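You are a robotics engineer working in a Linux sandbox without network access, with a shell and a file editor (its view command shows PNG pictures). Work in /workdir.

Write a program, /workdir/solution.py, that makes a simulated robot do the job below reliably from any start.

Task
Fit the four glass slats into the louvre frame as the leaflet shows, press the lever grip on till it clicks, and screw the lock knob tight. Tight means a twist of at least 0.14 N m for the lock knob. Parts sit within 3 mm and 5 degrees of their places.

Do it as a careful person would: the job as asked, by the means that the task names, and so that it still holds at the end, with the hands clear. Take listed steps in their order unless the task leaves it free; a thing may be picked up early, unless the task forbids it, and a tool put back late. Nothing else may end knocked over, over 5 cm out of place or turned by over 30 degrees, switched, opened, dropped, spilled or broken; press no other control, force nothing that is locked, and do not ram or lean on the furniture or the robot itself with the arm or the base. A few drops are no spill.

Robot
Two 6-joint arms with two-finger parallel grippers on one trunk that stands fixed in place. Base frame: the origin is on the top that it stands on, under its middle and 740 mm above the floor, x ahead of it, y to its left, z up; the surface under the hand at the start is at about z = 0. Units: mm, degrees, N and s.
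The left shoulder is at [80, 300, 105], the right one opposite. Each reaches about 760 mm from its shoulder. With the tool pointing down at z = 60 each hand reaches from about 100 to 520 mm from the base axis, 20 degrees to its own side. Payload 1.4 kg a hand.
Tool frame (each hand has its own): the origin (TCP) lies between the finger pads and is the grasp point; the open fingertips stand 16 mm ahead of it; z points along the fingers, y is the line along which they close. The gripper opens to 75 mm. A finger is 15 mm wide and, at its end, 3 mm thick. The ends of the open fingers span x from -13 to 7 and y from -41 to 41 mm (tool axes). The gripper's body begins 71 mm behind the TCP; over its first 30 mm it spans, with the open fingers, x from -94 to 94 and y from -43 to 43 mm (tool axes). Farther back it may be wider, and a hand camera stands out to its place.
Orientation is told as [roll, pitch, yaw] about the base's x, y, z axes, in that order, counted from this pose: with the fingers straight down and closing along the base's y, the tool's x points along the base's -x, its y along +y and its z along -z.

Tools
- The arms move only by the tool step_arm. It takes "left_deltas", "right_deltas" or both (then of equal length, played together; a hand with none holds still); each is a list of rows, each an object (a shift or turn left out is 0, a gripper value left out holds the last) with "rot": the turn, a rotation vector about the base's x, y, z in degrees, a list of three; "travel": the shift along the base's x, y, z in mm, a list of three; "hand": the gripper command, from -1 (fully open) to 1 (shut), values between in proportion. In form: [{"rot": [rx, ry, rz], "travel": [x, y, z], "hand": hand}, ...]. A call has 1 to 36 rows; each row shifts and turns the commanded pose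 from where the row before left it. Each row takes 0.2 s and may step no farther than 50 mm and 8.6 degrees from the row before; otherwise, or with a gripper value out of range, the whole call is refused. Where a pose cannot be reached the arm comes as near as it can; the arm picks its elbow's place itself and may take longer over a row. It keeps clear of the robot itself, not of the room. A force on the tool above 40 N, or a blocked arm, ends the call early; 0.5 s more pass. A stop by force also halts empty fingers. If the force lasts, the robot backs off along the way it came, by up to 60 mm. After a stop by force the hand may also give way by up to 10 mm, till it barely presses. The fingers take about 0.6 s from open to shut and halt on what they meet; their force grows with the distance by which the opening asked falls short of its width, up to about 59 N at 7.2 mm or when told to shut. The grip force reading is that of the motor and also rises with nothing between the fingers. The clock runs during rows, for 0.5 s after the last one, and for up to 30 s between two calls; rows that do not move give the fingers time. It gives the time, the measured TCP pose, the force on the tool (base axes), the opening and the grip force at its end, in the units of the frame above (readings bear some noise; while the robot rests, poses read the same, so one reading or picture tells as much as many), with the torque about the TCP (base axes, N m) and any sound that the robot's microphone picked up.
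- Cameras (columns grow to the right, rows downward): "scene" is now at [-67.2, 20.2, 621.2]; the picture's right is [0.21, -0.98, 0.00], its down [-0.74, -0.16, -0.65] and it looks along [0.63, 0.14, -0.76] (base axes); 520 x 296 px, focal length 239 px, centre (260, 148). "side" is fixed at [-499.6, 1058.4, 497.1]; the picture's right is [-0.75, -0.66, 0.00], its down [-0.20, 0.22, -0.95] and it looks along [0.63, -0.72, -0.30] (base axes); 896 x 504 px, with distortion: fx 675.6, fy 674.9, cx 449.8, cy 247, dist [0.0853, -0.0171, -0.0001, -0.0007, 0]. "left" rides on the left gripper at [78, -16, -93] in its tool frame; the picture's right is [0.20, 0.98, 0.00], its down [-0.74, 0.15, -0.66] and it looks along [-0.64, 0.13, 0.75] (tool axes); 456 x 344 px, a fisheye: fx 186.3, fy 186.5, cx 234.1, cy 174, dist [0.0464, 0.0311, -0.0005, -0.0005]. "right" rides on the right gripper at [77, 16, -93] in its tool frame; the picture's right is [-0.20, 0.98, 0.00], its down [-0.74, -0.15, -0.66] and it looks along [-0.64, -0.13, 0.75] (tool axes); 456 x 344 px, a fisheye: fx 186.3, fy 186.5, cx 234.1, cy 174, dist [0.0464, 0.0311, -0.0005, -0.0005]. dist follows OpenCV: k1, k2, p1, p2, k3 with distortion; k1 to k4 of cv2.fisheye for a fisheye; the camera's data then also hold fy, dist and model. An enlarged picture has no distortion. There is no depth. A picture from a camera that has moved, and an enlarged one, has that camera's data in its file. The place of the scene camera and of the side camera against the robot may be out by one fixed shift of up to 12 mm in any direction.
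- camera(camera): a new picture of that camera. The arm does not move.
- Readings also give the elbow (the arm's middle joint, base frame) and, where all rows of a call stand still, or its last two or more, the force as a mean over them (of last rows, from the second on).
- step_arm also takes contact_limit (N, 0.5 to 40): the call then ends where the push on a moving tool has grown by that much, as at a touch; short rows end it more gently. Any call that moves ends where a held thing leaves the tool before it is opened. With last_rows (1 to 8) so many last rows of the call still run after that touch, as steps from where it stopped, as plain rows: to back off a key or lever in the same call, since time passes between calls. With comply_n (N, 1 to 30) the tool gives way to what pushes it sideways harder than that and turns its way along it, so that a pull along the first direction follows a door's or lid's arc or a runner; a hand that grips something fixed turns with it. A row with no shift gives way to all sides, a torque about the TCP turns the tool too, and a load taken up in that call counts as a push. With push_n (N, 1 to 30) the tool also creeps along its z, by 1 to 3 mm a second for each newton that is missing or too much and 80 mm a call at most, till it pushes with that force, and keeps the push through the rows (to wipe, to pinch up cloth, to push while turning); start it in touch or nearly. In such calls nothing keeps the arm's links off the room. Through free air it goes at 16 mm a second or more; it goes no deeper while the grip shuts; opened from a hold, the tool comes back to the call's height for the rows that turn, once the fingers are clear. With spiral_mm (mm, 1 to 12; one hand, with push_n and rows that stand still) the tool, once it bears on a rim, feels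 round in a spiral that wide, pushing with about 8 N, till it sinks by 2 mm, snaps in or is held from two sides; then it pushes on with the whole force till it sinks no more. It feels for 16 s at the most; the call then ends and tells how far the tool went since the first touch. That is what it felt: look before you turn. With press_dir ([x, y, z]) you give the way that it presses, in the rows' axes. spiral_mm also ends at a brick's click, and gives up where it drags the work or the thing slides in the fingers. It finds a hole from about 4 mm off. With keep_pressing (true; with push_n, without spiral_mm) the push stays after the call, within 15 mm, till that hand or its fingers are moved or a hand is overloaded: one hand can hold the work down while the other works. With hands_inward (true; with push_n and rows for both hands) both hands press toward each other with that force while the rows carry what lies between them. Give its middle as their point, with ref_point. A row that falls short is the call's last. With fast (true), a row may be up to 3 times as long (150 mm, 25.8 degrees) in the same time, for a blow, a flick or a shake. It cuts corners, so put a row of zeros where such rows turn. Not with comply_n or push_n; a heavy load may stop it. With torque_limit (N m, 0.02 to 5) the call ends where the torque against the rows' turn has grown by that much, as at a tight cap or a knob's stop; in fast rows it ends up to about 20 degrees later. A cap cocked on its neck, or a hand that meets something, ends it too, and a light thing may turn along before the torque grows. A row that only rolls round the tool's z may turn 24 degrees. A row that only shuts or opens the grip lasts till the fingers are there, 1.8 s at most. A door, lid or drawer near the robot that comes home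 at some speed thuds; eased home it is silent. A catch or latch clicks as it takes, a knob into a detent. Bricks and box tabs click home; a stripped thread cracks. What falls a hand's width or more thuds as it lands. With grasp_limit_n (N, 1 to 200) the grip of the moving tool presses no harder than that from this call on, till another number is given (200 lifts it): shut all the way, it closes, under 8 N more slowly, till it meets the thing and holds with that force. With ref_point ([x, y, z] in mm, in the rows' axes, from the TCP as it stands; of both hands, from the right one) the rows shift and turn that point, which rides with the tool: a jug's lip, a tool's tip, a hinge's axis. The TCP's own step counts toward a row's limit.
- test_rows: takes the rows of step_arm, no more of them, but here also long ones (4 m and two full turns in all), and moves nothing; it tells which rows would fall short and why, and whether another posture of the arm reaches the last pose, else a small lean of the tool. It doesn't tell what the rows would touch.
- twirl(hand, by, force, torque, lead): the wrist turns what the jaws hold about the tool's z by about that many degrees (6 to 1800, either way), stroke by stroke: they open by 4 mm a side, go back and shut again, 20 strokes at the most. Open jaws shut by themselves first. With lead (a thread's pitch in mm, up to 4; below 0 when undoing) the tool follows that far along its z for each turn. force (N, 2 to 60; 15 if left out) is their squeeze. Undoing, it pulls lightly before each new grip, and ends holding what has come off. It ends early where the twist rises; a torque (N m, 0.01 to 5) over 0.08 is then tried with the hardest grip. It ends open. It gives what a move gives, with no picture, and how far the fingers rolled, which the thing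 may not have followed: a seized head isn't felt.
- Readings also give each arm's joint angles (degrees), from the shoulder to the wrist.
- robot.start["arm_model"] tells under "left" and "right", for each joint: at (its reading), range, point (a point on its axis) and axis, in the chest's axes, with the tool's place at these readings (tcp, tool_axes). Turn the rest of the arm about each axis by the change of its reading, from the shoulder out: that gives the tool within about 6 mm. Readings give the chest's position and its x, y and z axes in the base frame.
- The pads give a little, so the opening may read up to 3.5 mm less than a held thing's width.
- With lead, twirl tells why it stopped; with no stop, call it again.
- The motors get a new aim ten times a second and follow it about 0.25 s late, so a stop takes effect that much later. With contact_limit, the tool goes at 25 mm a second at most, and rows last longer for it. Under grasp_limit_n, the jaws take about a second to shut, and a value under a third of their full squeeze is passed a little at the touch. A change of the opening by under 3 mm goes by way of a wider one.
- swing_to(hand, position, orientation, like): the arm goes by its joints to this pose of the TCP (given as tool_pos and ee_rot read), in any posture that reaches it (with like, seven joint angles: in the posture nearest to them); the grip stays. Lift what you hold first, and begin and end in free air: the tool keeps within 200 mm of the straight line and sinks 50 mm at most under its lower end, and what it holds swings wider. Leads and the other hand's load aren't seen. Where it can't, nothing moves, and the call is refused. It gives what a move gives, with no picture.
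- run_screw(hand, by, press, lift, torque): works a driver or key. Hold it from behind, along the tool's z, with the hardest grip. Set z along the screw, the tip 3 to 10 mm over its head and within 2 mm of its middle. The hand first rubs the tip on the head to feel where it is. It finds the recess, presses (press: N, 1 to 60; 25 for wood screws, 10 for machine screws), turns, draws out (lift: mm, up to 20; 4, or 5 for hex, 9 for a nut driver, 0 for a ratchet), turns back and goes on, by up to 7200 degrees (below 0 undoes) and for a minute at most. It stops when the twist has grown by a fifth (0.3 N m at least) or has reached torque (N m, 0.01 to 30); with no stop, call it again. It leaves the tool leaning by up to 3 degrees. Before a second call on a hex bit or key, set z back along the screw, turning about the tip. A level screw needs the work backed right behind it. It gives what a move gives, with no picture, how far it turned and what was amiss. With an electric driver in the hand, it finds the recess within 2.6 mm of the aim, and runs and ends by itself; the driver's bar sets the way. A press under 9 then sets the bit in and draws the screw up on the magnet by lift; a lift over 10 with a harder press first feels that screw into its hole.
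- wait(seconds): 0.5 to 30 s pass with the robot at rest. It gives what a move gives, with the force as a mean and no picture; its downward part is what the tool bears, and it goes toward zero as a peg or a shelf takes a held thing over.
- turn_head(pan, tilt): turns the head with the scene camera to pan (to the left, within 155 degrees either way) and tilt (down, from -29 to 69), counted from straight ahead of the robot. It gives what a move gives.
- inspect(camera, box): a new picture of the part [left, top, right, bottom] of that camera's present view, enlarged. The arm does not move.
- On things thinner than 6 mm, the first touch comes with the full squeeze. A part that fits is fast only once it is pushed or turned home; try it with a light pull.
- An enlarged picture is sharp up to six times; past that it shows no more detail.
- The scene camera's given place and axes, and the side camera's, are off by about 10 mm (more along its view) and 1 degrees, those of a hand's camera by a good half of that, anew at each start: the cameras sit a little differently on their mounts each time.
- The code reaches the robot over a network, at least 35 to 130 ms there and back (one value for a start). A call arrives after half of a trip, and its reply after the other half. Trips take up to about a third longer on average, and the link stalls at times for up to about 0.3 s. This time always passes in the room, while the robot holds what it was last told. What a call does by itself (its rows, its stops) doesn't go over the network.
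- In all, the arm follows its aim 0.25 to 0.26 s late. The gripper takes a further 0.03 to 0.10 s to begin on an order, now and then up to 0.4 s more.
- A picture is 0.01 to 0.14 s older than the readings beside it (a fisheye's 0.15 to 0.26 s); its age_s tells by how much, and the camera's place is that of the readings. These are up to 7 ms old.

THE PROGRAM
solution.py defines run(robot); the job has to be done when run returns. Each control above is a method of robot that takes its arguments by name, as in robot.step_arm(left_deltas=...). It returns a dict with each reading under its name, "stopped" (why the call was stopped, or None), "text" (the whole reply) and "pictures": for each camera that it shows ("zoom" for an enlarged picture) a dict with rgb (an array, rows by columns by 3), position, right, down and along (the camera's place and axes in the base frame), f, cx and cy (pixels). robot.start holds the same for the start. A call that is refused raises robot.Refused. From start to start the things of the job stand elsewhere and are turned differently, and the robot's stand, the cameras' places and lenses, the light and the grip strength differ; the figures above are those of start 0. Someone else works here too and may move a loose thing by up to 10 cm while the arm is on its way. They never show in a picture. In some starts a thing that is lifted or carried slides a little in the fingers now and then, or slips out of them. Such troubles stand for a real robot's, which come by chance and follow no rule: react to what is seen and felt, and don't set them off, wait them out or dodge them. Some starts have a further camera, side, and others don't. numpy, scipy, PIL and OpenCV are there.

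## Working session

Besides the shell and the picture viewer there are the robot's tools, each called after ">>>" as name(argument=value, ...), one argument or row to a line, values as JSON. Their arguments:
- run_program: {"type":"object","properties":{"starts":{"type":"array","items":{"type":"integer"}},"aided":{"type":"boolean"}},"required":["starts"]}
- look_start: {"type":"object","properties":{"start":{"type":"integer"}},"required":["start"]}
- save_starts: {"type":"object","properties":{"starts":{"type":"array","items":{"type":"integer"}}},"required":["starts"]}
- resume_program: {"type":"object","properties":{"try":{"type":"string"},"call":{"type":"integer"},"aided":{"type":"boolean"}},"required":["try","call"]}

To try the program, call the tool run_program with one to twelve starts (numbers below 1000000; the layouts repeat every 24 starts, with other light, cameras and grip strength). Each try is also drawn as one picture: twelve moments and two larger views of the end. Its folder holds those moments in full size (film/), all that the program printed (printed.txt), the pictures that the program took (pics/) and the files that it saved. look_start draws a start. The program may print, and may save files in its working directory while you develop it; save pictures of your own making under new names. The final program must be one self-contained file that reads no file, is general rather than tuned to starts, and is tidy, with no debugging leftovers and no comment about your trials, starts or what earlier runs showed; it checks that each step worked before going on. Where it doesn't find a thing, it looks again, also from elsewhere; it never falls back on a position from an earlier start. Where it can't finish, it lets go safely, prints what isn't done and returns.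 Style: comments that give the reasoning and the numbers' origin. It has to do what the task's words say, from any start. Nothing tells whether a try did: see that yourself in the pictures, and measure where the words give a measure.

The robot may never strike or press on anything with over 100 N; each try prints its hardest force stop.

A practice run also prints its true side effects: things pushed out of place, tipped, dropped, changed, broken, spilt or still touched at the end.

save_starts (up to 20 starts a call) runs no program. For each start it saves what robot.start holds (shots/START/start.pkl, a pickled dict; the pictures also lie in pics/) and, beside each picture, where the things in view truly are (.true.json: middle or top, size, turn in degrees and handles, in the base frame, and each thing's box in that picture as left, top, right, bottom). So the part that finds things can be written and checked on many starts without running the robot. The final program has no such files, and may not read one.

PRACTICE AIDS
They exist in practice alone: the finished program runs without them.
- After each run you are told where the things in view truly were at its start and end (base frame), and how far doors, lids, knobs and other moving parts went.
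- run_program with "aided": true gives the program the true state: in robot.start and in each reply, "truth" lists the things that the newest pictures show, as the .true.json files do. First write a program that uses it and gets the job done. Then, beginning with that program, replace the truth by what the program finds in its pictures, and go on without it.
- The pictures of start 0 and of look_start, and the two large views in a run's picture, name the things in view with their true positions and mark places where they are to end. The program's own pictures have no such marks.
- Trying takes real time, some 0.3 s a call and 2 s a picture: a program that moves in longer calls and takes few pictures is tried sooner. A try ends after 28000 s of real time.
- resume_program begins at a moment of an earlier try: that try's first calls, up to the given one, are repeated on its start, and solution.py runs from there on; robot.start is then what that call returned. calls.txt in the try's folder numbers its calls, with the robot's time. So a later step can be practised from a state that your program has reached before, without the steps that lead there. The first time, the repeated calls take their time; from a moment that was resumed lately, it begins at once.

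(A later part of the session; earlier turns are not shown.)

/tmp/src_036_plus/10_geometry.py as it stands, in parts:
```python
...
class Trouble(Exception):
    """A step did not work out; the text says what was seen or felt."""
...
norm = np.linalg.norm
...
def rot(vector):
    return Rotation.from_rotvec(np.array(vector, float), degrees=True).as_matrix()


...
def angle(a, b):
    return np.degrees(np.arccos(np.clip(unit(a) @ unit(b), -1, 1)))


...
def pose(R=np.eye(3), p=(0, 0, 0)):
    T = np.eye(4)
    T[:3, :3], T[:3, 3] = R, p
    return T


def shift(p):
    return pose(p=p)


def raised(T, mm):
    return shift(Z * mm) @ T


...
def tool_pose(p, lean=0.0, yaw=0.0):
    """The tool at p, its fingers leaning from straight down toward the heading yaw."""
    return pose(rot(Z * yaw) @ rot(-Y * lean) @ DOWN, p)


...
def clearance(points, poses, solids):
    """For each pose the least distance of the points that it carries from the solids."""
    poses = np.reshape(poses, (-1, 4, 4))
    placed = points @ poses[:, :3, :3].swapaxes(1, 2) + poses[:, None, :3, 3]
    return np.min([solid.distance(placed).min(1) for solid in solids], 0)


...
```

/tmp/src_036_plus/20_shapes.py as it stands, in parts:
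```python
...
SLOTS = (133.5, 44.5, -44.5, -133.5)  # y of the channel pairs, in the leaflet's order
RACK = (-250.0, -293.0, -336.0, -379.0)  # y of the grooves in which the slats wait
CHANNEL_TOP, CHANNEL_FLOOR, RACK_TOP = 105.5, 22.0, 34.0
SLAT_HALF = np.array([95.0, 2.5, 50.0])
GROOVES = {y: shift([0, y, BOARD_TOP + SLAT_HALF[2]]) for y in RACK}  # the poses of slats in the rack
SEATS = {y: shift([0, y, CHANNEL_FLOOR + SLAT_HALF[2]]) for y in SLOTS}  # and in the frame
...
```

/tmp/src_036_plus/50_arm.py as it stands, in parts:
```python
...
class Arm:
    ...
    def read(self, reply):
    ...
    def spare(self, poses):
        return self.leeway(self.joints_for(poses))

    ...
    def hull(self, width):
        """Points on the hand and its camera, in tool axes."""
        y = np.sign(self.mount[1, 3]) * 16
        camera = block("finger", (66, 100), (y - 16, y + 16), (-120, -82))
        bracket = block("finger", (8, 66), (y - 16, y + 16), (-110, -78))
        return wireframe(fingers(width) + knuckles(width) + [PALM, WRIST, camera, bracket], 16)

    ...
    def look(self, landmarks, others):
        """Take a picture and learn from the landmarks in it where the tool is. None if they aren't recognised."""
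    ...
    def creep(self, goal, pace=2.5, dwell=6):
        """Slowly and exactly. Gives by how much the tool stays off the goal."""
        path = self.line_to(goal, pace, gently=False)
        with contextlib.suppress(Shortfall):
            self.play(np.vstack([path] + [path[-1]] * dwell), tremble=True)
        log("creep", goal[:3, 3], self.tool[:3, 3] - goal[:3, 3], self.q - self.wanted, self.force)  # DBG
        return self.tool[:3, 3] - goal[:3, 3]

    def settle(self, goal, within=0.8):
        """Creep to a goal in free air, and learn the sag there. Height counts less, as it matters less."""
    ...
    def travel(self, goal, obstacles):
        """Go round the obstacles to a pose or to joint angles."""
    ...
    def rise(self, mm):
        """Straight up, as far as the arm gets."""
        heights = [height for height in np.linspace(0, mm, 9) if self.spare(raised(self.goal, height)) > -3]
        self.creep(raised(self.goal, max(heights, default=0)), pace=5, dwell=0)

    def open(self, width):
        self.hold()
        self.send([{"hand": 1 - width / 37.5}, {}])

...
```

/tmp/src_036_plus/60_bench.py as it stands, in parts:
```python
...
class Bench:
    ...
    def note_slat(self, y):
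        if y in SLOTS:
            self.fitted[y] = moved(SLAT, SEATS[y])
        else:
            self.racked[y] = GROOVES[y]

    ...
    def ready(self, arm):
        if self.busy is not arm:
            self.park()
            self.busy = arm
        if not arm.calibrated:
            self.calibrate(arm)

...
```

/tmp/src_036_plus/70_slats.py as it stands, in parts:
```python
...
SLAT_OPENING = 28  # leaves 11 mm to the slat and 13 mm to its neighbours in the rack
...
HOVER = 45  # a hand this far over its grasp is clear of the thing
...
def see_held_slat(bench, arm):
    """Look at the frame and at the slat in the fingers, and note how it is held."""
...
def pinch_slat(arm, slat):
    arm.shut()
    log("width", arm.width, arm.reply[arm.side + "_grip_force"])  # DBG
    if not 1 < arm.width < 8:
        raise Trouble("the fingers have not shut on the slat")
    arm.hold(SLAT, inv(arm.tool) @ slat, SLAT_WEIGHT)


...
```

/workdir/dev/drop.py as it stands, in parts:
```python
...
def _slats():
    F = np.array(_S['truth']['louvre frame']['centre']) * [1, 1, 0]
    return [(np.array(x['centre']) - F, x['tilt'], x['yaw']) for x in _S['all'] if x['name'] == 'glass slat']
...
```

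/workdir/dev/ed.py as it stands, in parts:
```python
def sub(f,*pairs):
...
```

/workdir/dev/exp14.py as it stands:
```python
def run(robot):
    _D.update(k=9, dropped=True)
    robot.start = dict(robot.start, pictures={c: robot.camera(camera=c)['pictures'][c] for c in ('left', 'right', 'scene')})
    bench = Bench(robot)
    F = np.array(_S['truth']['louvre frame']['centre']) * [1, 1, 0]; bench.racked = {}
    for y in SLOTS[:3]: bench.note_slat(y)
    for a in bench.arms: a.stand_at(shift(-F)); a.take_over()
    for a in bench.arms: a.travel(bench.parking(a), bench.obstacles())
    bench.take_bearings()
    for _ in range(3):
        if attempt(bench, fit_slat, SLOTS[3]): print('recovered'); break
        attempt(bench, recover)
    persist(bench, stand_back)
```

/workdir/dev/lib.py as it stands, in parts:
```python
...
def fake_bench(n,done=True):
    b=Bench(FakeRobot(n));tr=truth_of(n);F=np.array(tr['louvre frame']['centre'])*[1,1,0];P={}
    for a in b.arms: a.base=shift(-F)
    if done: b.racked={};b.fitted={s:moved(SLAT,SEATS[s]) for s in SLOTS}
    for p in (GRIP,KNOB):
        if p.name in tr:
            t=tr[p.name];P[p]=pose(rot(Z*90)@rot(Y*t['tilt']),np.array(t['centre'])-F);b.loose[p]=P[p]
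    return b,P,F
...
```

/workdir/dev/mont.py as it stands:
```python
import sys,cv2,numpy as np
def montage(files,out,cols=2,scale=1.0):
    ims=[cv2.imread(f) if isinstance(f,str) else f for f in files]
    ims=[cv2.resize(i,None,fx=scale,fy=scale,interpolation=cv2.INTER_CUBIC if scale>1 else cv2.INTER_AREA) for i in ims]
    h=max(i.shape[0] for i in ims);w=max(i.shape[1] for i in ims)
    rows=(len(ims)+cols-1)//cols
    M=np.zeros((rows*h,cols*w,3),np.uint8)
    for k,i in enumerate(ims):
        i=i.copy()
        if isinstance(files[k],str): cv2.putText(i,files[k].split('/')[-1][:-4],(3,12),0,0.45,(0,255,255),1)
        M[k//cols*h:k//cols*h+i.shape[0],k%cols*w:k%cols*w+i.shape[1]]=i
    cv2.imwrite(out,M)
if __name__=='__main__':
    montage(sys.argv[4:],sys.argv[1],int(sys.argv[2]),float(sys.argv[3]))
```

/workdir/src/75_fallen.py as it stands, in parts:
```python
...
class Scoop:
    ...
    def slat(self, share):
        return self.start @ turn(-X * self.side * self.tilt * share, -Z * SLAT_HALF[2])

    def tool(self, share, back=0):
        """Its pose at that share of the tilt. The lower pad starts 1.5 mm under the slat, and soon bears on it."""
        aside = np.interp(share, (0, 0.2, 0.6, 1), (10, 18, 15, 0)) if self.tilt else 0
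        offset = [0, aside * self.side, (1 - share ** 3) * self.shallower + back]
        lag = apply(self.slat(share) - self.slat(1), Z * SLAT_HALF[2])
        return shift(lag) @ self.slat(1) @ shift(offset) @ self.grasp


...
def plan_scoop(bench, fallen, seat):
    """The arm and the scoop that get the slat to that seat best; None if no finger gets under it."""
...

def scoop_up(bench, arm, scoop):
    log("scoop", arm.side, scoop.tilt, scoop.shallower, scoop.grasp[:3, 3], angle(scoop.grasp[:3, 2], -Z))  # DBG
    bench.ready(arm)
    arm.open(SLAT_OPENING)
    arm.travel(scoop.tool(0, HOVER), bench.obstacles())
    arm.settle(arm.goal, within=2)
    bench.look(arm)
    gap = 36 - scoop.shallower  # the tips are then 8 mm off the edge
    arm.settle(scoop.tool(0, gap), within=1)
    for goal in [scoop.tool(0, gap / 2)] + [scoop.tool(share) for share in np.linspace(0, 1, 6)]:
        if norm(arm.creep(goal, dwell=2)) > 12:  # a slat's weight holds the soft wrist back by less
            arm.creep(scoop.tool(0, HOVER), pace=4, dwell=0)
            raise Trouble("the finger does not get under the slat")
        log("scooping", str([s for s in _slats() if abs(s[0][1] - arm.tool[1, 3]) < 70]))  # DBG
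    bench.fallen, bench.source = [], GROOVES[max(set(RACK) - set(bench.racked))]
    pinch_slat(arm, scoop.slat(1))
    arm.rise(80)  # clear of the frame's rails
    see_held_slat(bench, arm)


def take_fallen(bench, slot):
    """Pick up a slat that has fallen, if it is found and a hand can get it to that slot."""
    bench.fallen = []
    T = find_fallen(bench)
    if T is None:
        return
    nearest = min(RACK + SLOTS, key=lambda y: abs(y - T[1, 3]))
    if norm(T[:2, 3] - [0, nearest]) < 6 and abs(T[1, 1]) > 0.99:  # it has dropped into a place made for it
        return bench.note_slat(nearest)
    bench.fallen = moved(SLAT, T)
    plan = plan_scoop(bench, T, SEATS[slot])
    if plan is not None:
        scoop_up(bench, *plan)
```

```bash
cd /workdir && for s in 205 208 214 211 209 215; do dev/g 043_start$s 'fallen' 1; done; for s in 206 212; do dev/g 043_start$s 'fallen\|scoop\|TROUBLE' 30 120; done; cat > /tmp/flat3.py <<'EOF'
exec(open('/workdir/dev/lib.py').read())
from multiprocessing import Pool
def log(*a): pass
def one(n):
    b,P,F=fake_bench(n,False); b.racked={}; b.loose={}
    for s in SLOTS[:3]: b.note_slat(s)
    out=[]
    for R,y,z in ((rot(-X*54),-241,47.5),(rot(X*90),-250,36.5),(rot(X*90),-290,36.5)):
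        p=plan_scoop(b,pose(R,[-82,y,z]),SEATS[SLOTS[3]])
        out.append(None if p is None else (p[0].side[0],int(p[1].tilt),p[1].shallower,int(p[1].grasp[0,3])))
    hook=[]
    for arm in b.arms:
        ok=[(lean,yaw) for lean in range(0,61,10) for yaw in (0,-20,20,-40,40) if arm.spare([tool_pose([130,-265,h],lean,yaw)@shift(-Z*16) for h in (28,80)]).min()>0]
        hook.append(ok[:1]+[o for o in ok if o[1]==0][:1])
    return F,out,hook
with Pool(2) as p:
    for r in p.map(one,[0,4,5,6,7,9,10,11,13,22]): print(*r)
EOF
time python3 /tmp/flat3.py
```

```text
137 fallen -250 1621.7 [25.5 -242.0 49.6] [25.3 -241.2 48.3] [-0.0 0.5 -0.8] 1.0 201 ERR [0.4 -1.2 1.4]
95 fallen -250 815.5 [9.4 -242.7 45.8] [9.1 -242.3 47.9] [-0. 0.5 -0.8] 0.9 214 ERR [0.2 -0.3 -0.1]
135 fallen -250 1155.5 [16.0 -241.3 48.0] [16.4 -239.7 48.3 ] [0.0 -0.5 0.8] 0.9 149 ERR [0.5 0.3 1.3]
66 fallen -250 413.1 [21.9 -147.6 100.4] [22.2 -145.8 98.5] [0.0 1. -0.0] 0.9 351 ERR [0.3 0.1 0.5]
46 fallen -250 2651.6 [31.8 -120.6 71.7] [33.1 -120.5 69.6] [-0.6 -0.0 0.7] 0.8 321 ERR [1.1 1.5 -2.4]
104 fallen -250 2203.3 [20.5 -122.5 67.5] [21.4 -122.3 65.8] [-0.5 0.0 0.8] 0.8 238 ERR [-1.5 0.7 -2.2]
102 TROUBLE fit_slat Trouble('dropped on purpose')
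114 fallen -250 1576.2 [29.5 -260.4 39.5 ] [32.3 -260.6 36.5] [0.0 -0. 1. ] 1.0 256 ERR [0.4 0.4 -0.4]
153 fallen -250 1568.4 [32.6 -260.4 39.3] [32.5 -260.6 36.6] [-0.0 0. -1. ] 1.0 255 ERR [0.5 0.3 -0.3]
153 scoop right 50.0 18 [-30. 0. 38.] 35.00
160 scooping [(array([32., -261., 37.]), 90, -75.0)]
161 scooping [(array([32., -261., 37.]), 90, -75.0)]
162 scooping [(array([32., -257., 39.]), 81, -90.0)]
163 scooping [(array([32., -256., 37.]), 90, -79.0)]
164 scooping [(array([32., -256., 37.]), 90, -79.0)]
165 scooping [(array([32., -256., 37.]), 90, -79.0)]
166 scooping [(array([32., -256., 37.]), 90, -79.0)]
167 TROUBLE fit_slat Trouble('the fingers have not shut on the slat')
179 fallen -250 1609.7 [32.9 -255.8 40.0] [32.5 -255.9 36.5] [-0.0 -0. -1. ] 1.0 257 ERR [0.5 0.1 -0.4]
179 scoop right 50.0 18 [-30. 0. 38.] 35.00
186 scooping [(array([32., -256., 37.]), 90, -79.0)]
187 scooping [(array([32., -256., 37.]), 90, -79.0)]
188 scooping [(array([32., -254., 39.]), 77, -90.0)]
189 scooping [(array([31., -250., 40.]), 65, -90.0)]
190 scooping [(array([31., -248., 41.]), 61, -91.0)]
191 scooping [(array([31., -248., 41.]), 61, -91.0)]
192 scooping [(array([31., -248., 41.]), 61, -91.0)]
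193 TROUBLE fit_slat Trouble('the fingers have not shut on the slat')
219 fallen -250 1420.9 [33.3 -247.7 42.6] [30.8 -247.9 42.0] [0.0 0.4 0.8] 0.9 247 ERR [-0.2 0.1 1.1]
219 scoop right 0.0 0 [-30. 0. 38.] 25.00
227 scooping [(array([31., -248., 41.]), 61, -91.0)]
228 scooping [(array([31., -248., 41.]), 61, -91.0)]
229 scooping [(array([31., -248., 41.]), 61, -91.0)]
230 scooping [(array([31., -248., 41.]), 61, -91.0)]
231 scooping [(array([31., -248., 41.]), 61, -91.0)]
232 scooping [(array([31., -248., 41.]), 61, -91.0)]
28 TROUBLE fit_slat Trouble('dropped on purpose')
40 fallen -250 82.0 [37.4 -215.3 19.7] [39.3 -219.5 23.1] [0.0 0.7 -0.6] 0.3 12 ERR [19.4 -7.5 -33.8]
49 fallen -60 113.6 [18.0 -207.2 48.8] [19.1 -202.8 53.7] [0.0 0.9 -0.2] 0.9 128 ERR [-0.8 9.1 -3.2]
49 scoop left 0.0 0 [-45. 0. 38.] 25.00
55 scooping [(array([20., -212., 57.]), 28, -90.0)]
56 scooping [(array([20., -212., 57.]), 28, -90.0)]
57 scooping [(array([20., -212., 57.]), 28, -90.0)]
58 scooping [(array([20., -212., 57.]), 28, -90.0)]
59 scooping [(array([20., -212., 57.]), 28, -90.0)]
60 scooping [(array([20., -212., 57.]), 28, -90.0)]
61 scooping [(array([20., -212., 57.]), 28, -90.0)]
62 TROUBLE fit_slat Trouble('the fingers have not shut on the slat')
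91 fallen -250 1615.8 [19.9 -210.0 58.6] [19.9 -209.9 58.5] [0. -0.9 0.4] 0.9 303 ERR [-0.1 0. -0.4]
91 scoop left 20.0 18 [-30. 0. 38.] 25.00
113 scooping [(array([20., -210., 59.]), 24, -90.0)]
114 scooping [(array([20., -210., 59.]), 24, -90.0)]
115 scooping [(array([20., -215., 60.]), 18, -90.0)]
116 scooping [(array([20., -217., 61.]), 16, -90.0)]
117 scooping [(array([20., -221., 62.]), 11, -90.0), (array([0., -293., 62.]), 0, -90.0)]
118 scooping [(array([20., -220., 62.]), 11, -90.0)]
119 scooping [(array([20., -219., 61.]), 13, -90.0)]
[365. 190.   0.] [('l', 10, 0, -55), ('l', 50, 18, -55), ('l', 40, 9, -55)] [[(40, 0), (40, 0)], [(20, 0), (20, 0)]]
[315. 290.   0.] [('l', 30, 0, -55), None, None] [[(20, 0), (20, 0)], [(20, 0), (20, 0)]]
[365.  90.   0.] [('l', 10, 0, -55), ('l', 50, 18, -55), ('l', 20, 0, -55)] [[(50, -20)], [(10, 0), (10, 0)]]
[315. 140.   0.] [('l', 10, 0, -55), ('l', 50, 18, -55), ('l', 30, 0, -55)] [[(40, -20), (50, 0)], [(10, 0), (10, 0)]]
[315. 190.   0.] [('l', 10, 0, -55), ('l', 50, 18, -55), ('l', 40, 9, -55)] [[(30, 0), (30, 0)], [(10, 0), (10, 0)]]
[315. 240.   0.] [('l', 20, 0, -55), None, ('l', 50, 18, -55)] [[(20, 0), (20, 0)], [(20, 0), (20, 0)]]
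[365. 290.   0.] [('l', 30, 0, -55), None, None] [[(20, 0), (20, 0)], [(30, 0), (30, 0)]]
[315.  90.   0.] [('l', 10, 0, -55), ('l', 50, 18, -55), ('l', 20, 0, -55)] [[(40, -40), (60, 0)], [(0, -20), (10, 0)]]
[365. 140.   0.] [('l', 10, 0, -55), ('l', 50, 18, -55), ('l', 30, 0, -55)] [[(40, -20), (50, 0)], [(10, 0), (10, 0)]]
[365. 240.   0.] [('l', 20, 0, -55), None, ('l', 50, 18, -55)] [[(30, 0), (30, 0)], [(20, 20), (30, 0)]]
real	0m44.876s
user	1m14.164s
sys	0m0.151s
```

```bash
cd /workdir && python3 - <<'EOF'
import sys; sys.path.insert(0,'dev')
from ed import sub
sub('75',('''def take_fallen(bench, slot):
''','''def draw_out(bench, fallen):
    """Draw a slat that lies on the rack toward the robot, till its near part is free of the bars and the frame.

    The fingers straddle a bar behind its far end. Tells whether a hand could do that.
    """
    opening, bar = 38, min(RACK, key=lambda y: abs(y - fallen[1, 3]))
    far, obstacles = fallen[0, 3] + abs(fallen[0, :3]) @ SLAT_HALF + 22, bench.obstacles("fallen")
    for lean, arm in itertools.product((20, 30, 40), bench.arms):
        # At the end, the slat's middle is still 20 mm from the ends of the bars.
        path = [tool_pose([x, bar, fallen[2, 3] + up], lean) for x, up in ((far, 60), (far, 0), (21, 0), (40, 60))]
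        if arm.spare(path).min() > 0 and clearance(arm.hull(opening), path, obstacles).min() > 3:
            feel_along(bench, arm, opening, path)
            return True
    return False


def take_fallen(bench, slot, may_draw=True):
'''),
('''    if plan is not None:
        scoop_up(bench, *plan)
''','''    on_rack = T[0, 3] > -60 and T[1, 3] < RACK[0] + 25 and RACK_TOP < T[2, 3] < RACK_TOP + 25
    if plan is not None:
        scoop_up(bench, *plan)
    elif may_draw and on_rack and draw_out(bench, T):
        take_fallen(bench, slot, may_draw=False)
'''))
s=open('src/75_fallen.py').read()
a=s.index('def scoop_up('); b=s.index('def draw_out(')
s=s[:a]+'''def feel_along(bench, arm, opening, path):
    """Go through tool poses, of which the first two are in free air. If the hand is held up, it goes back."""
    bench.ready(arm)
    arm.open(opening)
    arm.travel(path[0], bench.obstacles())
    arm.settle(path[0], within=2)
    bench.look(arm)
    arm.settle(path[1], within=1)
    for goal in path[2:]:
        if norm(arm.creep(goal, dwell=2)) > 12:  # a slat's weight holds the soft wrist back by less
            arm.creep(path[1], pace=4, dwell=0)
            raise Trouble("the fingers are held up at the fallen slat")
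        log("scooping", str([s for s in _slats() if abs(s[0][1] - arm.tool[1, 3]) < 70]))  # DBG


def scoop_up(bench, arm, scoop):
    log("scoop", arm.side, scoop.tilt, scoop.shallower, scoop.grasp[:3, 3], angle(scoop.grasp[:3, 2], -Z))  # DBG
    approach = [scoop.tool(0, back) for back in (HOVER, 36 - scoop.shallower, 9)]  # second: 8 mm off the edge
    feel_along(bench, arm, SLAT_OPENING, approach + [scoop.tool(share) for share in np.linspace(0, 1, 6)])
    bench.fallen, bench.source = [], GROOVES[max(set(RACK) - set(bench.racked))]
    pinch_slat(arm, scoop.slat(1))
    arm.rise(80)  # clear of the frame's rails
    see_held_slat(bench, arm)


'''+s[b:]
s=s.replace('''        path = [tool_pose([x, bar, fallen[2, 3] + up], lean) for x, up in ((far, 60), (far, 0), (21, 0), (40, 60))]
''','''        path = [tool_pose([x, bar, fallen[2, 3]], lean) for x in np.linspace(far, 21, 10)]
        path = [raised(path[0], 60), *path, raised(path[-2], 20)]
''')
open('src/75_fallen.py','w').write(s)
EOF
python3 dev/build.py dev/drop.py dev/exp14.py
```

```text
built for run 44 2066 lines
```

>>> resume_program(
  try="043_start205",
  call=137,
  aided=true,
)

```text
start 205: the program ran to its end; ended at 537 s after 84 calls; force stops 0; side effects: none; picture: runs/044_start205/film.png
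truly, at the start (base frame, mm): glass slat middle [365.0, -110.0, 62.0], turned -90.0 degrees; glass slat middle [365.0, -153.0, 62.0], turned -90.0 degrees; glass slat middle [365.0, -196.0, 62.0], turned -90.0 degrees; glass slat middle [365.0, -239.0, 62.0], turned -90.0 degrees; lever grip middle [375.0, 431.0, 32.0], turned 16.0 degrees; lock knob middle [427.0, 468.0, 9.0], turned 74.0 degrees; press barrel middle [275.0, 500.0, -200.0], turned 0.0 degrees; press lid middle [165.0, 510.0, -229.0], turned 0.0 degrees; louvre frame middle [365.0, 140.0, 68.0], turned -90.0 degrees; louvre work board middle [385.0, 90.0, 17.0], turned -90.0 degrees; press stand middle [425.0, 460.0, -215.0], turned 0.0 degrees; tambi press work board middle [425.0, 470.0, -235.0], turned 0.0 degrees
truly, at the end (base frame, mm): glass slat middle [364.0, 273.0, 72.0], turned -90.0 degrees; glass slat middle [365.0, 184.0, 72.0], turned -90.0 degrees; glass slat middle [365.0, 95.0, 72.0], turned -90.0 degrees; glass slat middle [390.0, -100.0, 47.0], turned -90.0 degrees; lever grip middle [375.0, 431.0, 32.0], turned 16.0 degrees; lock knob middle [427.0, 468.0, 9.0], turned 74.0 degrees; press barrel middle [275.0, 500.0, -200.0], turned 0.0 degrees; press lid middle [165.0, 510.0, -229.0], turned 0.0 degrees
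Trouble: the fingers are held up at the fallen slat
Trouble: the fingers are held up at the fallen slat
Trouble: the fingers are held up at the fallen slat
```

>>> resume_program(
  try="043_start214",
  call=135,
  aided=true,
)

```text
start 214: the program ran to its end; ended at 566 s after 93 calls; force stops 0; side effects: none; picture: runs/045_start214/film.png
truly, at the start (base frame, mm): glass slat middle [365.0, -10.0, 62.0], turned -90.0 degrees; glass slat middle [365.0, -53.0, 62.0], turned -90.0 degrees; glass slat middle [365.0, -96.0, 62.0], turned -90.0 degrees; glass slat middle [365.0, -139.0, 62.0], turned -90.0 degrees; lever grip middle [253.0, 529.0, 32.0], turned -167.0 degrees; lock knob middle [379.0, 580.0, 9.0], turned -156.0 degrees; louvre frame middle [365.0, 240.0, 68.0], turned -90.0 degrees; louvre work board middle [385.0, 190.0, 17.0], turned -90.0 degrees; louvre leaflet middle [670.0, 167.0, 133.0], turned -90.0 degrees; press stand middle [425.0, 560.0, -215.0], turned 0.0 degrees
truly, at the end (base frame, mm): glass slat middle [366.0, 374.0, 72.0], turned -90.0 degrees; glass slat middle [364.0, 285.0, 72.0], turned -90.0 degrees; glass slat middle [364.0, 196.0, 72.0], turned -90.0 degrees; glass slat middle [380.0, 0.0, 47.0], turned -90.0 degrees; lever grip middle [253.0, 529.0, 32.0], turned -167.0 degrees; lock knob middle [379.0, 580.0, 9.0], turned -156.0 degrees; louvre frame middle [365.0, 240.0, 68.0], turned -90.0 degrees; press barrel middle [275.0, 600.0, -200.0], turned 0.0 degrees; press lid middle [165.0, 610.0, -229.0], turned 0.0 degrees; louvre work board middle [385.0, 190.0, 17.0], turned -90.0 degrees
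Trouble: the fingers are held up at the fallen slat
Trouble: the fingers are held up at the fallen slat
Trouble: the fingers are held up at the fallen slat
```

>>> resume_program(
  try="036_start181",
  call=146,
  aided=true,
)

```text
start 181: the program ran to its end; ended at 587 s after 98 calls; force stops 0; side effects: none; picture: runs/046_start181/film.png
truly, at the start (base frame, mm): glass slat middle [365.0, -110.0, 62.0], turned -90.0 degrees; glass slat middle [365.0, -153.0, 62.0], turned -90.0 degrees; glass slat middle [365.0, -196.0, 62.0], turned -90.0 degrees; glass slat middle [365.0, -239.0, 62.0], turned -90.0 degrees; lever grip middle [375.0, 431.0, 32.0], turned 16.0 degrees; lock knob middle [427.0, 468.0, 9.0], turned 74.0 degrees; stove work board middle [425.0, -290.0, -239.0], turned 0.0 degrees; louvre frame middle [365.0, 140.0, 68.0], turned -90.0 degrees; louvre work board middle [385.0, 90.0, 17.0], turned -90.0 degrees
truly, at the end (base frame, mm): glass slat middle [364.0, 273.0, 72.0], turned -90.0 degrees; glass slat middle [366.0, 184.0, 72.0], turned -90.0 degrees; glass slat middle [366.0, 96.0, 72.0], turned -90.0 degrees; glass slat middle [347.0, -143.0, 37.0], turned 130.0 degrees; lever grip middle [375.0, 431.0, 32.0], turned 16.0 degrees; lock knob middle [427.0, 468.0, 9.0], turned 74.0 degrees
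Trouble: the fingers are held up at the fallen slat
Trouble: the fingers are held up at the fallen slat
Trouble: the fingers are held up at the fallen slat
```

>>> resume_program(
  try="036_start178",
  call=171,
  aided=true,
)

```text
start 178: the program ran to its end; ended at 683 s after 98 calls; force stops 0; side effects: none; picture: runs/047_start178/film.png
truly, at the start (base frame, mm): glass slat middle [365.0, 40.0, 62.0], turned -90.0 degrees; glass slat middle [365.0, -3.0, 62.0], turned -90.0 degrees; glass slat middle [365.0, -46.0, 62.0], turned -90.0 degrees; glass slat middle [365.0, -89.0, 62.0], turned -90.0 degrees; lever grip middle [276.0, 622.0, 20.0], turned -42.0 degrees; lock knob middle [363.0, 635.0, 9.0], turned 121.0 degrees; louvre frame middle [365.0, 290.0, 68.0], turned -90.0 degrees; louvre work board middle [385.0, 240.0, 17.0], turned -90.0 degrees; louvre leaflet middle [677.0, 210.0, 133.0], turned -92.0 degrees
truly, at the end (base frame, mm): glass slat middle [366.0, 423.0, 72.0], turned -90.0 degrees; glass slat middle [332.0, 43.0, 37.0], turned 91.0 degrees; glass slat middle [365.0, 335.0, 72.0], turned -90.0 degrees; glass slat middle [365.0, 245.0, 72.0], turned -90.0 degrees; lever grip middle [276.0, 622.0, 20.0], turned -42.0 degrees; lock knob middle [363.0, 635.0, 9.0], turned 121.0 degrees; louvre frame middle [365.0, 290.0, 68.0], turned -90.0 degrees; louvre work board middle [385.0, 240.0, 17.0], turned -90.0 degrees
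Trouble: the fingers are held up at the fallen slat
Trouble: the fingers are held up at the fallen slat
Trouble: the fingers are held up at the fallen slat
```

```bash
cd /workdir && for d in $(ls -d runs/* | tail -4); do echo == $d; dev/g ${d#runs/} 'fallen\|scoop\|TROUBLE\|width\|TEXT' 30 110; done
```

```text
== runs/044_start205
30 fallen -250 1631.8 [23.9 -241.4 49.9] [24.9 -240.5 48.4 ] [-0. 0.5 -0.8] 0.9 199 ERR [-0. -0.6 1.4]
36 scooping [(array([25., -240., 47.]), 60, -90.0)]
38 TROUBLE fit_slat Trouble('the fingers are held up at the fallen slat')
50 fallen -250 1847.5 [23.2 -241.9 49.8] [25.0 -240.9 48.3] [0.0 -0.5 0.8] 0.9 209 ERR [0. -0.9 1.4]
56 scooping [(array([25., -240., 47.]), 60, -90.0)]
58 TROUBLE fit_slat Trouble('the fingers are held up at the fallen slat')
70 fallen -250 1828.2 [25.0 -241.6 49.6] [25.0 -241.0 48.5] [0.0 -0.5 0.8] 0.9 208 ERR [0. -1.1 1.6]
77 scooping [(array([25., -240., 47.]), 60, -90.0)]
79 TROUBLE fit_slat Trouble('the fingers are held up at the fallen slat')
== runs/045_start214
30 fallen -250 1901.8 [14.9 -242.1 48.9] [15.6 -240.8 47.6] [-0. 0.5 -0.8] 0.9 241 ERR [-0.3 -0.9 0.7]
39 scooping [(array([16., -240., 47.]), 60, -90.0)]
41 TROUBLE fit_slat Trouble('the fingers are held up at the fallen slat')
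53 fallen -250 2129.1 [14.9 -242.5 49.3] [15.5 -241.3 48.0] [0.0 -0.5 0.8] 0.9 243 ERR [-0.5 -1.3 1. ]
63 scooping [(array([16., -240., 47.]), 60, -90.0)]
64 scooping [(array([16., -240., 47.]), 60, -90.0)]
66 TROUBLE fit_slat Trouble('the fingers are held up at the fallen slat')
78 fallen -250 2153.1 [14.6 -242.6 49.5] [14.9 -241.3 48. ] [0.0 -0.5 0.8] 0.9 246 ERR [-0.1 -1.3 1. ]
86 scooping [(array([15., -240., 47.]), 60, -90.0)]
88 TROUBLE fit_slat Trouble('the fingers are held up at the fallen slat')
== runs/046_start181
30 fallen -250 1369.7 [14.7 -283.2 38.3] [16.2 -283.6 36.2] [-0. -0.0 -1. ] 0.9 217 ERR [0.2 0.4 -0.8]
39 scooping [(array([16., -284., 37.]), 90, 160.0)]
40 scooping [(array([14., -283., 37.]), 90, 142.0)]
41 scooping [(array([7., -282., 37.]), 90, -114.0)]
43 TROUBLE fit_slat Trouble('the fingers are held up at the fallen slat')
55 fallen -250 1385.9 [1.1 -282.4 39.2] [2.4 -282.7 36.8 ] [0.0 0.0 1. ] 1.0 222 ERR [0.4 -0.7 -0.2]
64 scooping [(array([2., -282., 37.]), 90, 158.0)]
65 scooping [(array([1., -283., 37.]), 90, -171.0)]
66 scooping [(array([-3., -283., 37.]), 90, -171.0)]
68 TROUBLE fit_slat Trouble('the fingers are held up at the fallen slat')
80 fallen -250 1116.6 [-11.3 -284.8 40.5] [-10.2 -283.3 36.7] [-0.0 -0. -1. ] 0.9 189 ERR [0.8 -0.4 -0.2]
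89 scooping [(array([-11., -283., 37.]), 90, 121.0)]
90 scooping [(array([-11., -283., 37.]), 90, 121.0)]
91 scooping [(array([-13., -283., 37.]), 90, 168.0)]
93 TROUBLE fit_slat Trouble('the fingers are held up at the fallen slat')
== runs/047_start178
29 fallen -250 1762.7 [2.2 -246.7 38.3] [2.3 -247.2 38.2] [0.0 0.0 1. ] 0.9 235 ERR [-0.7 0.7 1.2]
38 scooping [(array([3., -248., 37.]), 90, 97.0)]
39 scooping [(array([1., -247., 37.]), 90, 92.0)]
40 scooping [(array([-3., -247., 37.]), 90, 90.0)]
42 TROUBLE fit_slat Trouble('the fingers are held up at the fallen slat')
54 fallen -250 1851.6 [-9.7 -246.6 38.6] [-10.7 -246.7 36.3 ] [0.0 -0. 1. ] 0.9 229 ERR [0.2 0.2 -0.7]
63 scooping [(array([-11., -247., 37.]), 90, 89.0)]
64 scooping [(array([-11., -247., 37.]), 90, 90.0)]
65 scooping [(array([-14., -247., 37.]), 90, 82.0)]
66 scooping [(array([-20., -247., 37.]), 90, 90.0)]
68 TROUBLE fit_slat Trouble('the fingers are held up at the fallen slat')
80 fallen -250 1876.9 [-23.7 -246.2 39.2] [-24.8 -246.5 36.4] [0.0 -0. 1. ] 0.9 229 ERR [0.2 0.5 -0.5]
88 scooping [(array([-25., -247., 37.]), 90, 90.0)]
89 scooping [(array([-25., -247., 37.]), 90, 91.0)]
90 scooping [(array([-26., -247., 37.]), 90, 92.0)]
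91 scooping [(array([-28., -247., 37.]), 90, 89.0)]
93 TROUBLE fit_slat Trouble('the fingers are held up at the fallen slat')
```

```bash
cd /workdir && dev/g 044_start205 'creep\|look' 26 130 | tail -17; dev/g 047_start178 'creep' 12 130
```

```text
36 creep [128.6 -250. 48.4 ] [2.6 -0.8 -3.9 ] [-0.1 0.5 0.0 -0.6 0.1 -0.0] [1.9 0.3 -0.2]
37 creep [115.1 -250. 48.4 ] [12.7 -1.2 1.0] [-0.4 0.5 -0.7 -1.9 1.2 0.3] [2.8 0.2 -0.6]
38 creep [142.0 -250. 48.4 ] [1.5 3.4 2.1] [0.3 -0.3 0.2 -0.8 0.3 0.5] [-0.1 0.4 -0.2]
41 creep [143.3 -245.3 94.7] [3.3 1.9 3.8] [0.0 -0.4 0.1 -1.0 -0. 0.1] [0. 0.2 -0.2]
44 look right [-1.1 -0.0 1.6 0.0 -0.2 0.0] 0.8 358 [0.3 0.4 0.2 0.0 0.0 0.0]
47 look right [1.1 -0.0 -0.5 0.0 0.2 -0.1] 0.7 221 [0.4 0.4 0.4 0.0 0.0 0.0]
50 look right [-0.2 -0.0 -0.3 -0.1 0.0 -0.0] 0.7 179 [0.5 0.4 0.5 0.1 0.1 0.0]
53 creep [142.1 -250. 108.3] [0.4 0.1 2.1] [-0.0 -0.0 -0.3 0.1 -0.0 0.1] [2.8 0.1 1.3]
54 look right [-1.2 0.5 1.0 -0.0 -0.1 0.0] 0.7 140 [0.4 0.3 0.4 0.1 0.1 0.1 ]
55 creep [142.1 -250. 48.3] [-0.1 0.5 -2.3] [0.0 0.4 -0.3 0.2 0. 0.1] [1.3 0.6 0.4]
56 creep [128.6 -250. 48.3] [3.1 0.0 -1.0] [-0.1 0.6 -0.7 0.0 0.0 0.0] [-0.2 0.2 -0.7]
57 creep [115.2 -250. 48.3] [14.0 0.3 1.0] [-0.4 0.4 -0.5 -2.5 0.7 0.1] [0.1 -0.9 -0.5]
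58 creep [142.1 -250. 48.3] [1.8 2.9 1.5] [0.3 -0.1 -0.0 -0.5 0.3 0.3] [1.3 0.3 0.9]
61 creep [144.0 -246.2 95.0] [5.1 2.3 3.6 ] [0.0 0.2 -0.9 -0.5 0.0 0.1 ] [3.1 1.6 1.5]
64 look right [0.0 -0.2 0.0 0.1 -0.1 0.1] 0.8 346 [0.3 0.3 0.2 0.0 0.0 0.0]
67 look right [1.6 -0.0 -0.2 -0.0 0.3 -0.1] 0.7 222 [0.4 0.4 0.4 0.0 0.0 0.0]
70 look right [-0.5 0.1 -0.1 -0.1 -0.0 0.0] 0.7 179 [0.5 0.4 0.5 0.1 0.1 0.0]
32 creep [119.5 -250. 98.2] [0.5 0.6 2.7] [-0.0 -0.5 0.3 -0.3 0.0 -0.1 ] [-2.6 2.3 -1.1]
34 creep [119.5 -250. 38.2] [-0.2 1.8 -1.6] [-0.1 0.0 0.2 0.0 0.0 -0.0] [0.1 0.6 -0.2]
35 creep [119.5 -250. 38.2] [-1.2 -0.0 1.8] [0.0 -0.3 0.1 0.1 -0.0 0.0] [1. -1. -0.1]
36 creep [119.5 -250. 38.2] [1.5 -0.7 3.9] [-0.0 -0.1 -0.5 0.1 -0.0 -0.1 ] [-1.6 0.7 -0.2]
37 creep [119.5 -250. 38.2] [0.3 1.3 0.9] [-0.1 -0.1 0.0 0.0 0.0 -0.1 ] [-1. 0.2 -1. ]
38 creep [108.5 -250. 38.2] [-1.6 1.6 -5.6] [-0.0 0.2 0.7 -0.3 -0.0 -0.1] [-0.8 0.3 -0.4]
39 creep [97.6 -250. 38.2] [5.4 1. -3.6] [-0.1 0.4 0.1 -1.2 0.8 -0.1] [1.9 -0.7 -1. ]
40 creep [86.6 -250. 38.2] [10.6 1.1 -0.5] [-0.4 0.5 -0.4 -1.6 1.1 -0.4] [2.2 -0.3 -0.5]
41 creep [75.7 -250. 38.2] [13.4 0.2 1.8 ] [-0.3 0.5 -0.8 -1.8 1.6 -0.4] [3.4 -1.8 0.5]
42 creep [119.5 -250. 38.2] [-1.1 -1.2 2.2] [0.2 -0.9 1.1 -0.8 0.1 0.2] [-1.5 0.4 -0.7]
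45 creep [117.1 -252.5 82.9] [3.4 -2.3 3.7] [0.0 -0.2 -0.2 -0.7 0.1 0.2 ] [0.2 -0.8 0.7]
57 creep [106.4 -250. 96.3 ] [-1.0 1.5 0.3] [-0.1 -0.7 1.3 -0.6 -0.1 -0.1] [0.3 0.4 -0.3]
```

```bash
cd /workdir && ls && ls dev src && wc -l src/* solution.py && cat src/75_fallen.py
```

```text
dev
pics
runs
shots
solution.py
src
start0
dev:
75_fallen.py
75_with_prop.py.txt
build.py
drop.py
ed.py
evlook.py
evrest.py
exp1.py
exp10.py
exp11.py
exp12.py
exp13.py
exp14.py
exp2.py
exp25.py
exp3.py
exp4.py
exp5.py
exp6.py
exp7.py
exp8.py
exp9.py
extract.py
fallen_cases.pkl
final_030.py
fingersets.pkl
fitfinger.py
fitmodel.py
g
harness.py
joints.py
kin.py
lg
lib.py
looks
mont.py
pic.py
replay.py
rests
slips.py
stress.py
sum
tight.py
upic.py
versions
vis.py
xrest.py

src:
10_geometry.py
20_shapes.py
30_vision.py
40_chain.py
50_arm.py
60_bench.py
70_slats.py
75_fallen.py
80_finding.py
82_fetching.py
84_fastening.py
90_run.py
   184 src/10_geometry.py
   110 src/20_shapes.py
   255 src/30_vision.py
    64 src/40_chain.py
   308 src/50_arm.py
   124 src/60_bench.py
   215 src/70_slats.py
   166 src/75_fallen.py
   131 src/80_finding.py
   199 src/82_fetching.py
   146 src/84_fastening.py
    58 src/90_run.py
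  2066 solution.py
  4026 total
# ---------------------------------------------------------------- a slat that has fallen

class Greens:
    """The rays of a view with their votes: for a slat where it is green for no known reason, else against."""

    def __init__(self, view, scenery):
        pixels = np.mgrid[0:view.size[0]:4, 0:view.size[1]:4].reshape(2, -1).T
        pixels = pixels[view.shows(pixels)]
        self.eye, rays = view.at[:3, 3], view.rays(pixels) @ view.at[:3, :3].T
        index, free = first_hit(scenery, self.eye, rays)
        known = np.array([solid.material == "glass" for solid in scenery] + [False])[index]
        green = tint(cv2.blur(view.rgb, (3, 3))[pixels[:, 1], pixels[:, 0]])[:, 0] < -0.12  # glass -0.4, grey 0
        votes = np.where(green, 1.0 - known, -0.7)
        useful = (votes != 0) & (rays[:, 2] < -0.3)  # flatter rays leave the bench
        self.rays, self.free, self.votes = (np.float32(values[useful]) for values in (rays, free, votes))

    def count(self, poses):
        """The sum of the votes of those rays that would meet a slat, for each of its poses."""
        axes = np.float32(poses[:, :3, :3].transpose(2, 0, 1))
        eye, rays = (axes * np.float32(self.eye - poses[:, :3, 3])).sum(-1, keepdims=True), axes @ self.rays.T
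        reach = -eye[1] / (rays[1] + 1e-9)
        inside = [abs(eye[k] + reach * rays[k]) < SLAT_HALF[k] for k in (0, 2)]
        return (inside[0] & inside[1] & (reach > 0) & (reach < self.free)) @ self.votes


def best_voted(greens, y):
    """The slat pose with most votes, and their number. Clouds of poses narrow down from several attitudes."""
    random, found = np.random.default_rng(0), []
    for attitude in (0 * X, 45 * X, -45 * X, 90 * X, 120 * unit(X + Y + Z)):
        middle, cover = np.r_[0, y, 55, 0, 0, 0], spread((50, 100, 20), (22, 12, 15))
        for _ in range(18):
            steps = random.multivariate_normal(middle, cover, 200, check_valid="ignore")
            poses = np.array([pose(R, p) for R, p in zip(rot(steps[:, 3:]) @ rot(attitude), steps[:, :3])])
            votes = sum(green.count(poses) for green in greens)
            best = steps[votes.argsort()[-16:]]
            cover = 0.4 * cover + 0.6 * (best - middle).T @ (best - middle) / len(best)
            middle = best.mean(0)
        found.append((poses[votes.argmax()], votes.max()))
    return max(found, key=lambda entry: entry[1])


def find_fallen(bench):
    """The pose of a slat that is in none of the known places, or None. Each part of the board gets three looks."""
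    for y in (-250, -60, -400, 130):
        views, greens = [], []
        for swing in (12, 0, -12):
            arm = bench.overlook(0, y, swing=swing)
            views.append(bench.look(arm))
            greens.append(Greens(views[-1], bench.scenery(arm)))
        T, votes = best_voted(greens, y)
        fit = Fit(views, SLAT, T, spread(3, 2), FRAME + bench.things(), 3)
        log("fallen", y, votes, T[:3, 3], fit.T[:3, 3], fit.T[:3, 1], fit.support, fit.count, true_of("glass slat", fit.T[:3, 3]))  # DBG
        if votes > 60 and fit.support > 0.7:  # a slat in full view gets some hundred votes
            return fit.T


class Scoop:
    """A way to pick up a slat: one finger goes under its upper long edge and tilts it up about the other.

    It ends with the slat between the open fingers at the grasp. Where there is little room they start
    shallower, and go deeper once the slat is steeper.
    """

    def __init__(self, fallen, grasp, tilt, shallower):
        self.grasp, self.tilt, self.shallower = grasp, tilt, shallower
        self.start, self.side = fallen, np.copysign(1, fallen[2, 1])
        # A slat may slide off if it is tilted far, or pushed along while it is still flat.
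        self.risk = tilt / 10 + shallower * (0.05 + abs(self.slat(1)[2, 1]) / 3)

    def slat(self, share):
        return self.start @ turn(-X * self.side * self.tilt * share, -Z * SLAT_HALF[2])

    def tool(self, share, back=0):
        """Its pose at that share of the tilt. The lower pad starts 1.5 mm under the slat, and soon bears on it."""
        aside = np.interp(share, (0, 0.2, 0.6, 1), (10, 18, 15, 0)) if self.tilt else 0
        offset = [0, aside * self.side, (1 - share ** 3) * self.shallower + back]
        lag = apply(self.slat(share) - self.slat(1), Z * SLAT_HALF[2])
        return shift(lag) @ self.slat(1) @ shift(offset) @ self.grasp


def scoops_for(fallen, grasp):
    for flip, shallower in itertools.product((0 * X, X, Y, Z), (0, 9, 18)):
        T = fallen @ turn(180 * flip)  # a slat looks the same in these four attitudes
        if T[2, 2] > -0.1 and abs(T[2, 0]) < 0.4:
            # The upper finger has to clear the slat, which would fall over if tilted past the upright.
            for tilt in np.arange(0, min(30 + 1.2 * shallower, abs(angle(T[:3, 1], Z) - 90)) + 0.1, 10):
                yield Scoop(T, grasp, tilt, shallower)


def plan_scoop(bench, fallen, seat):
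    """The arm and the scoop that get the slat to that seat best; None if no finger gets under it."""
    plans, obstacles = [], bench.obstacles("fallen")
    for arm, x, lean in itertools.product(bench.arms, (-55, -45, -30, -15), range(15, 56, 10)):
        hull, grasp = arm.hull(SLAT_OPENING), tool_pose([x, 0, SLAT_HALF[2] - 12], lean)
        at_seat = arm.spare([seat @ grasp, raised(seat, ENTRY + 20) @ grasp]).min()
        if at_seat < 0 or clearance(hull, seat @ grasp, obstacles + moved(SLAT, seat)) < 3.5:
            continue
        for scoop in scoops_for(fallen, grasp):
            path = np.array([scoop.tool(0, HOVER), scoop.tool(0), scoop.tool(0.5), scoop.tool(1)])
            room = clearance(hull, path, obstacles).min()
            spare = min(arm.spare(path).min(), at_seat) if room > 0 else 0
            if spare > 0:
                plans.append((min(room, 6) + min(spare, 9) / 3 - scoop.risk - awkwardness(x, lean) / 12, arm, scoop))
    return max(plans, key=lambda plan: plan[0])[1:] if plans else None


def feel_along(bench, arm, opening, path):
    """Go through tool poses, of which the first two are in free air. If the hand is held up, it goes back."""
    bench.ready(arm)
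    arm.open(opening)
    arm.travel(path[0], bench.obstacles())
    arm.settle(path[0], within=2)
    bench.look(arm)
    arm.settle(path[1], within=1)
    for goal in path[2:]:
        if norm(arm.creep(goal, dwell=2)) > 12:  # a slat's weight holds the soft wrist back by less
            arm.creep(path[1], pace=4, dwell=0)
            raise Trouble("the fingers are held up at the fallen slat")
        log("scooping", str([s for s in _slats() if abs(s[0][1] - arm.tool[1, 3]) < 70]))  # DBG


def scoop_up(bench, arm, scoop):
    log("scoop", arm.side, scoop.tilt, scoop.shallower, scoop.grasp[:3, 3], angle(scoop.grasp[:3, 2], -Z))  # DBG
    approach = [scoop.tool(0, back) for back in (HOVER, 36 - scoop.shallower, 9)]  # second: 8 mm off the edge
    feel_along(bench, arm, SLAT_OPENING, approach + [scoop.tool(share) for share in np.linspace(0, 1, 6)])
    bench.fallen, bench.source = [], GROOVES[max(set(RACK) - set(bench.racked))]
    pinch_slat(arm, scoop.slat(1))
    arm.rise(80)  # clear of the frame's rails
    see_held_slat(bench, arm)


def draw_out(bench, fallen):
    """Draw a slat that lies on the rack toward the robot, till its near part is free of the bars and the frame.

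    The fingers straddle a bar behind its far end. Tells whether a hand could do that.
    """
    opening, bar = 38, min(RACK, key=lambda y: abs(y - fallen[1, 3]))
    far, obstacles = fallen[0, 3] + abs(fallen[0, :3]) @ SLAT_HALF + 22, bench.obstacles("fallen")
    for lean, arm in itertools.product((20, 30, 40), bench.arms):
        # At the end, the slat's middle is still 20 mm from the ends of the bars.
        path = [tool_pose([x, bar, fallen[2, 3]], lean) for x in np.linspace(far, 21, 10)]
        path = [raised(path[0], 60), *path, raised(path[-2], 20)]
        if arm.spare(path).min() > 0 and clearance(arm.hull(opening), path, obstacles).min() > 3:
            feel_along(bench, arm, opening, path)
            return True
    return False


def take_fallen(bench, slot, may_draw=True):
    """Pick up a slat that has fallen, if it is found and a hand can get it to that slot."""
    bench.fallen = []
    T = find_fallen(bench)
    if T is None:
        return
    nearest = min(RACK + SLOTS, key=lambda y: abs(y - T[1, 3]))
    if norm(T[:2, 3] - [0, nearest]) < 6 and abs(T[1, 1]) > 0.99:  # it has dropped into a place made for it
        return bench.note_slat(nearest)
    bench.fallen = moved(SLAT, T)
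    plan = plan_scoop(bench, T, SEATS[slot])
    on_rack = T[0, 3] > -60 and T[1, 3] < RACK[0] + 25 and RACK_TOP < T[2, 3] < RACK_TOP + 25
    if plan is not None:
        scoop_up(bench, *plan)
    elif may_draw and on_rack and draw_out(bench, T):
        take_fallen(bench, slot, may_draw=False)
```

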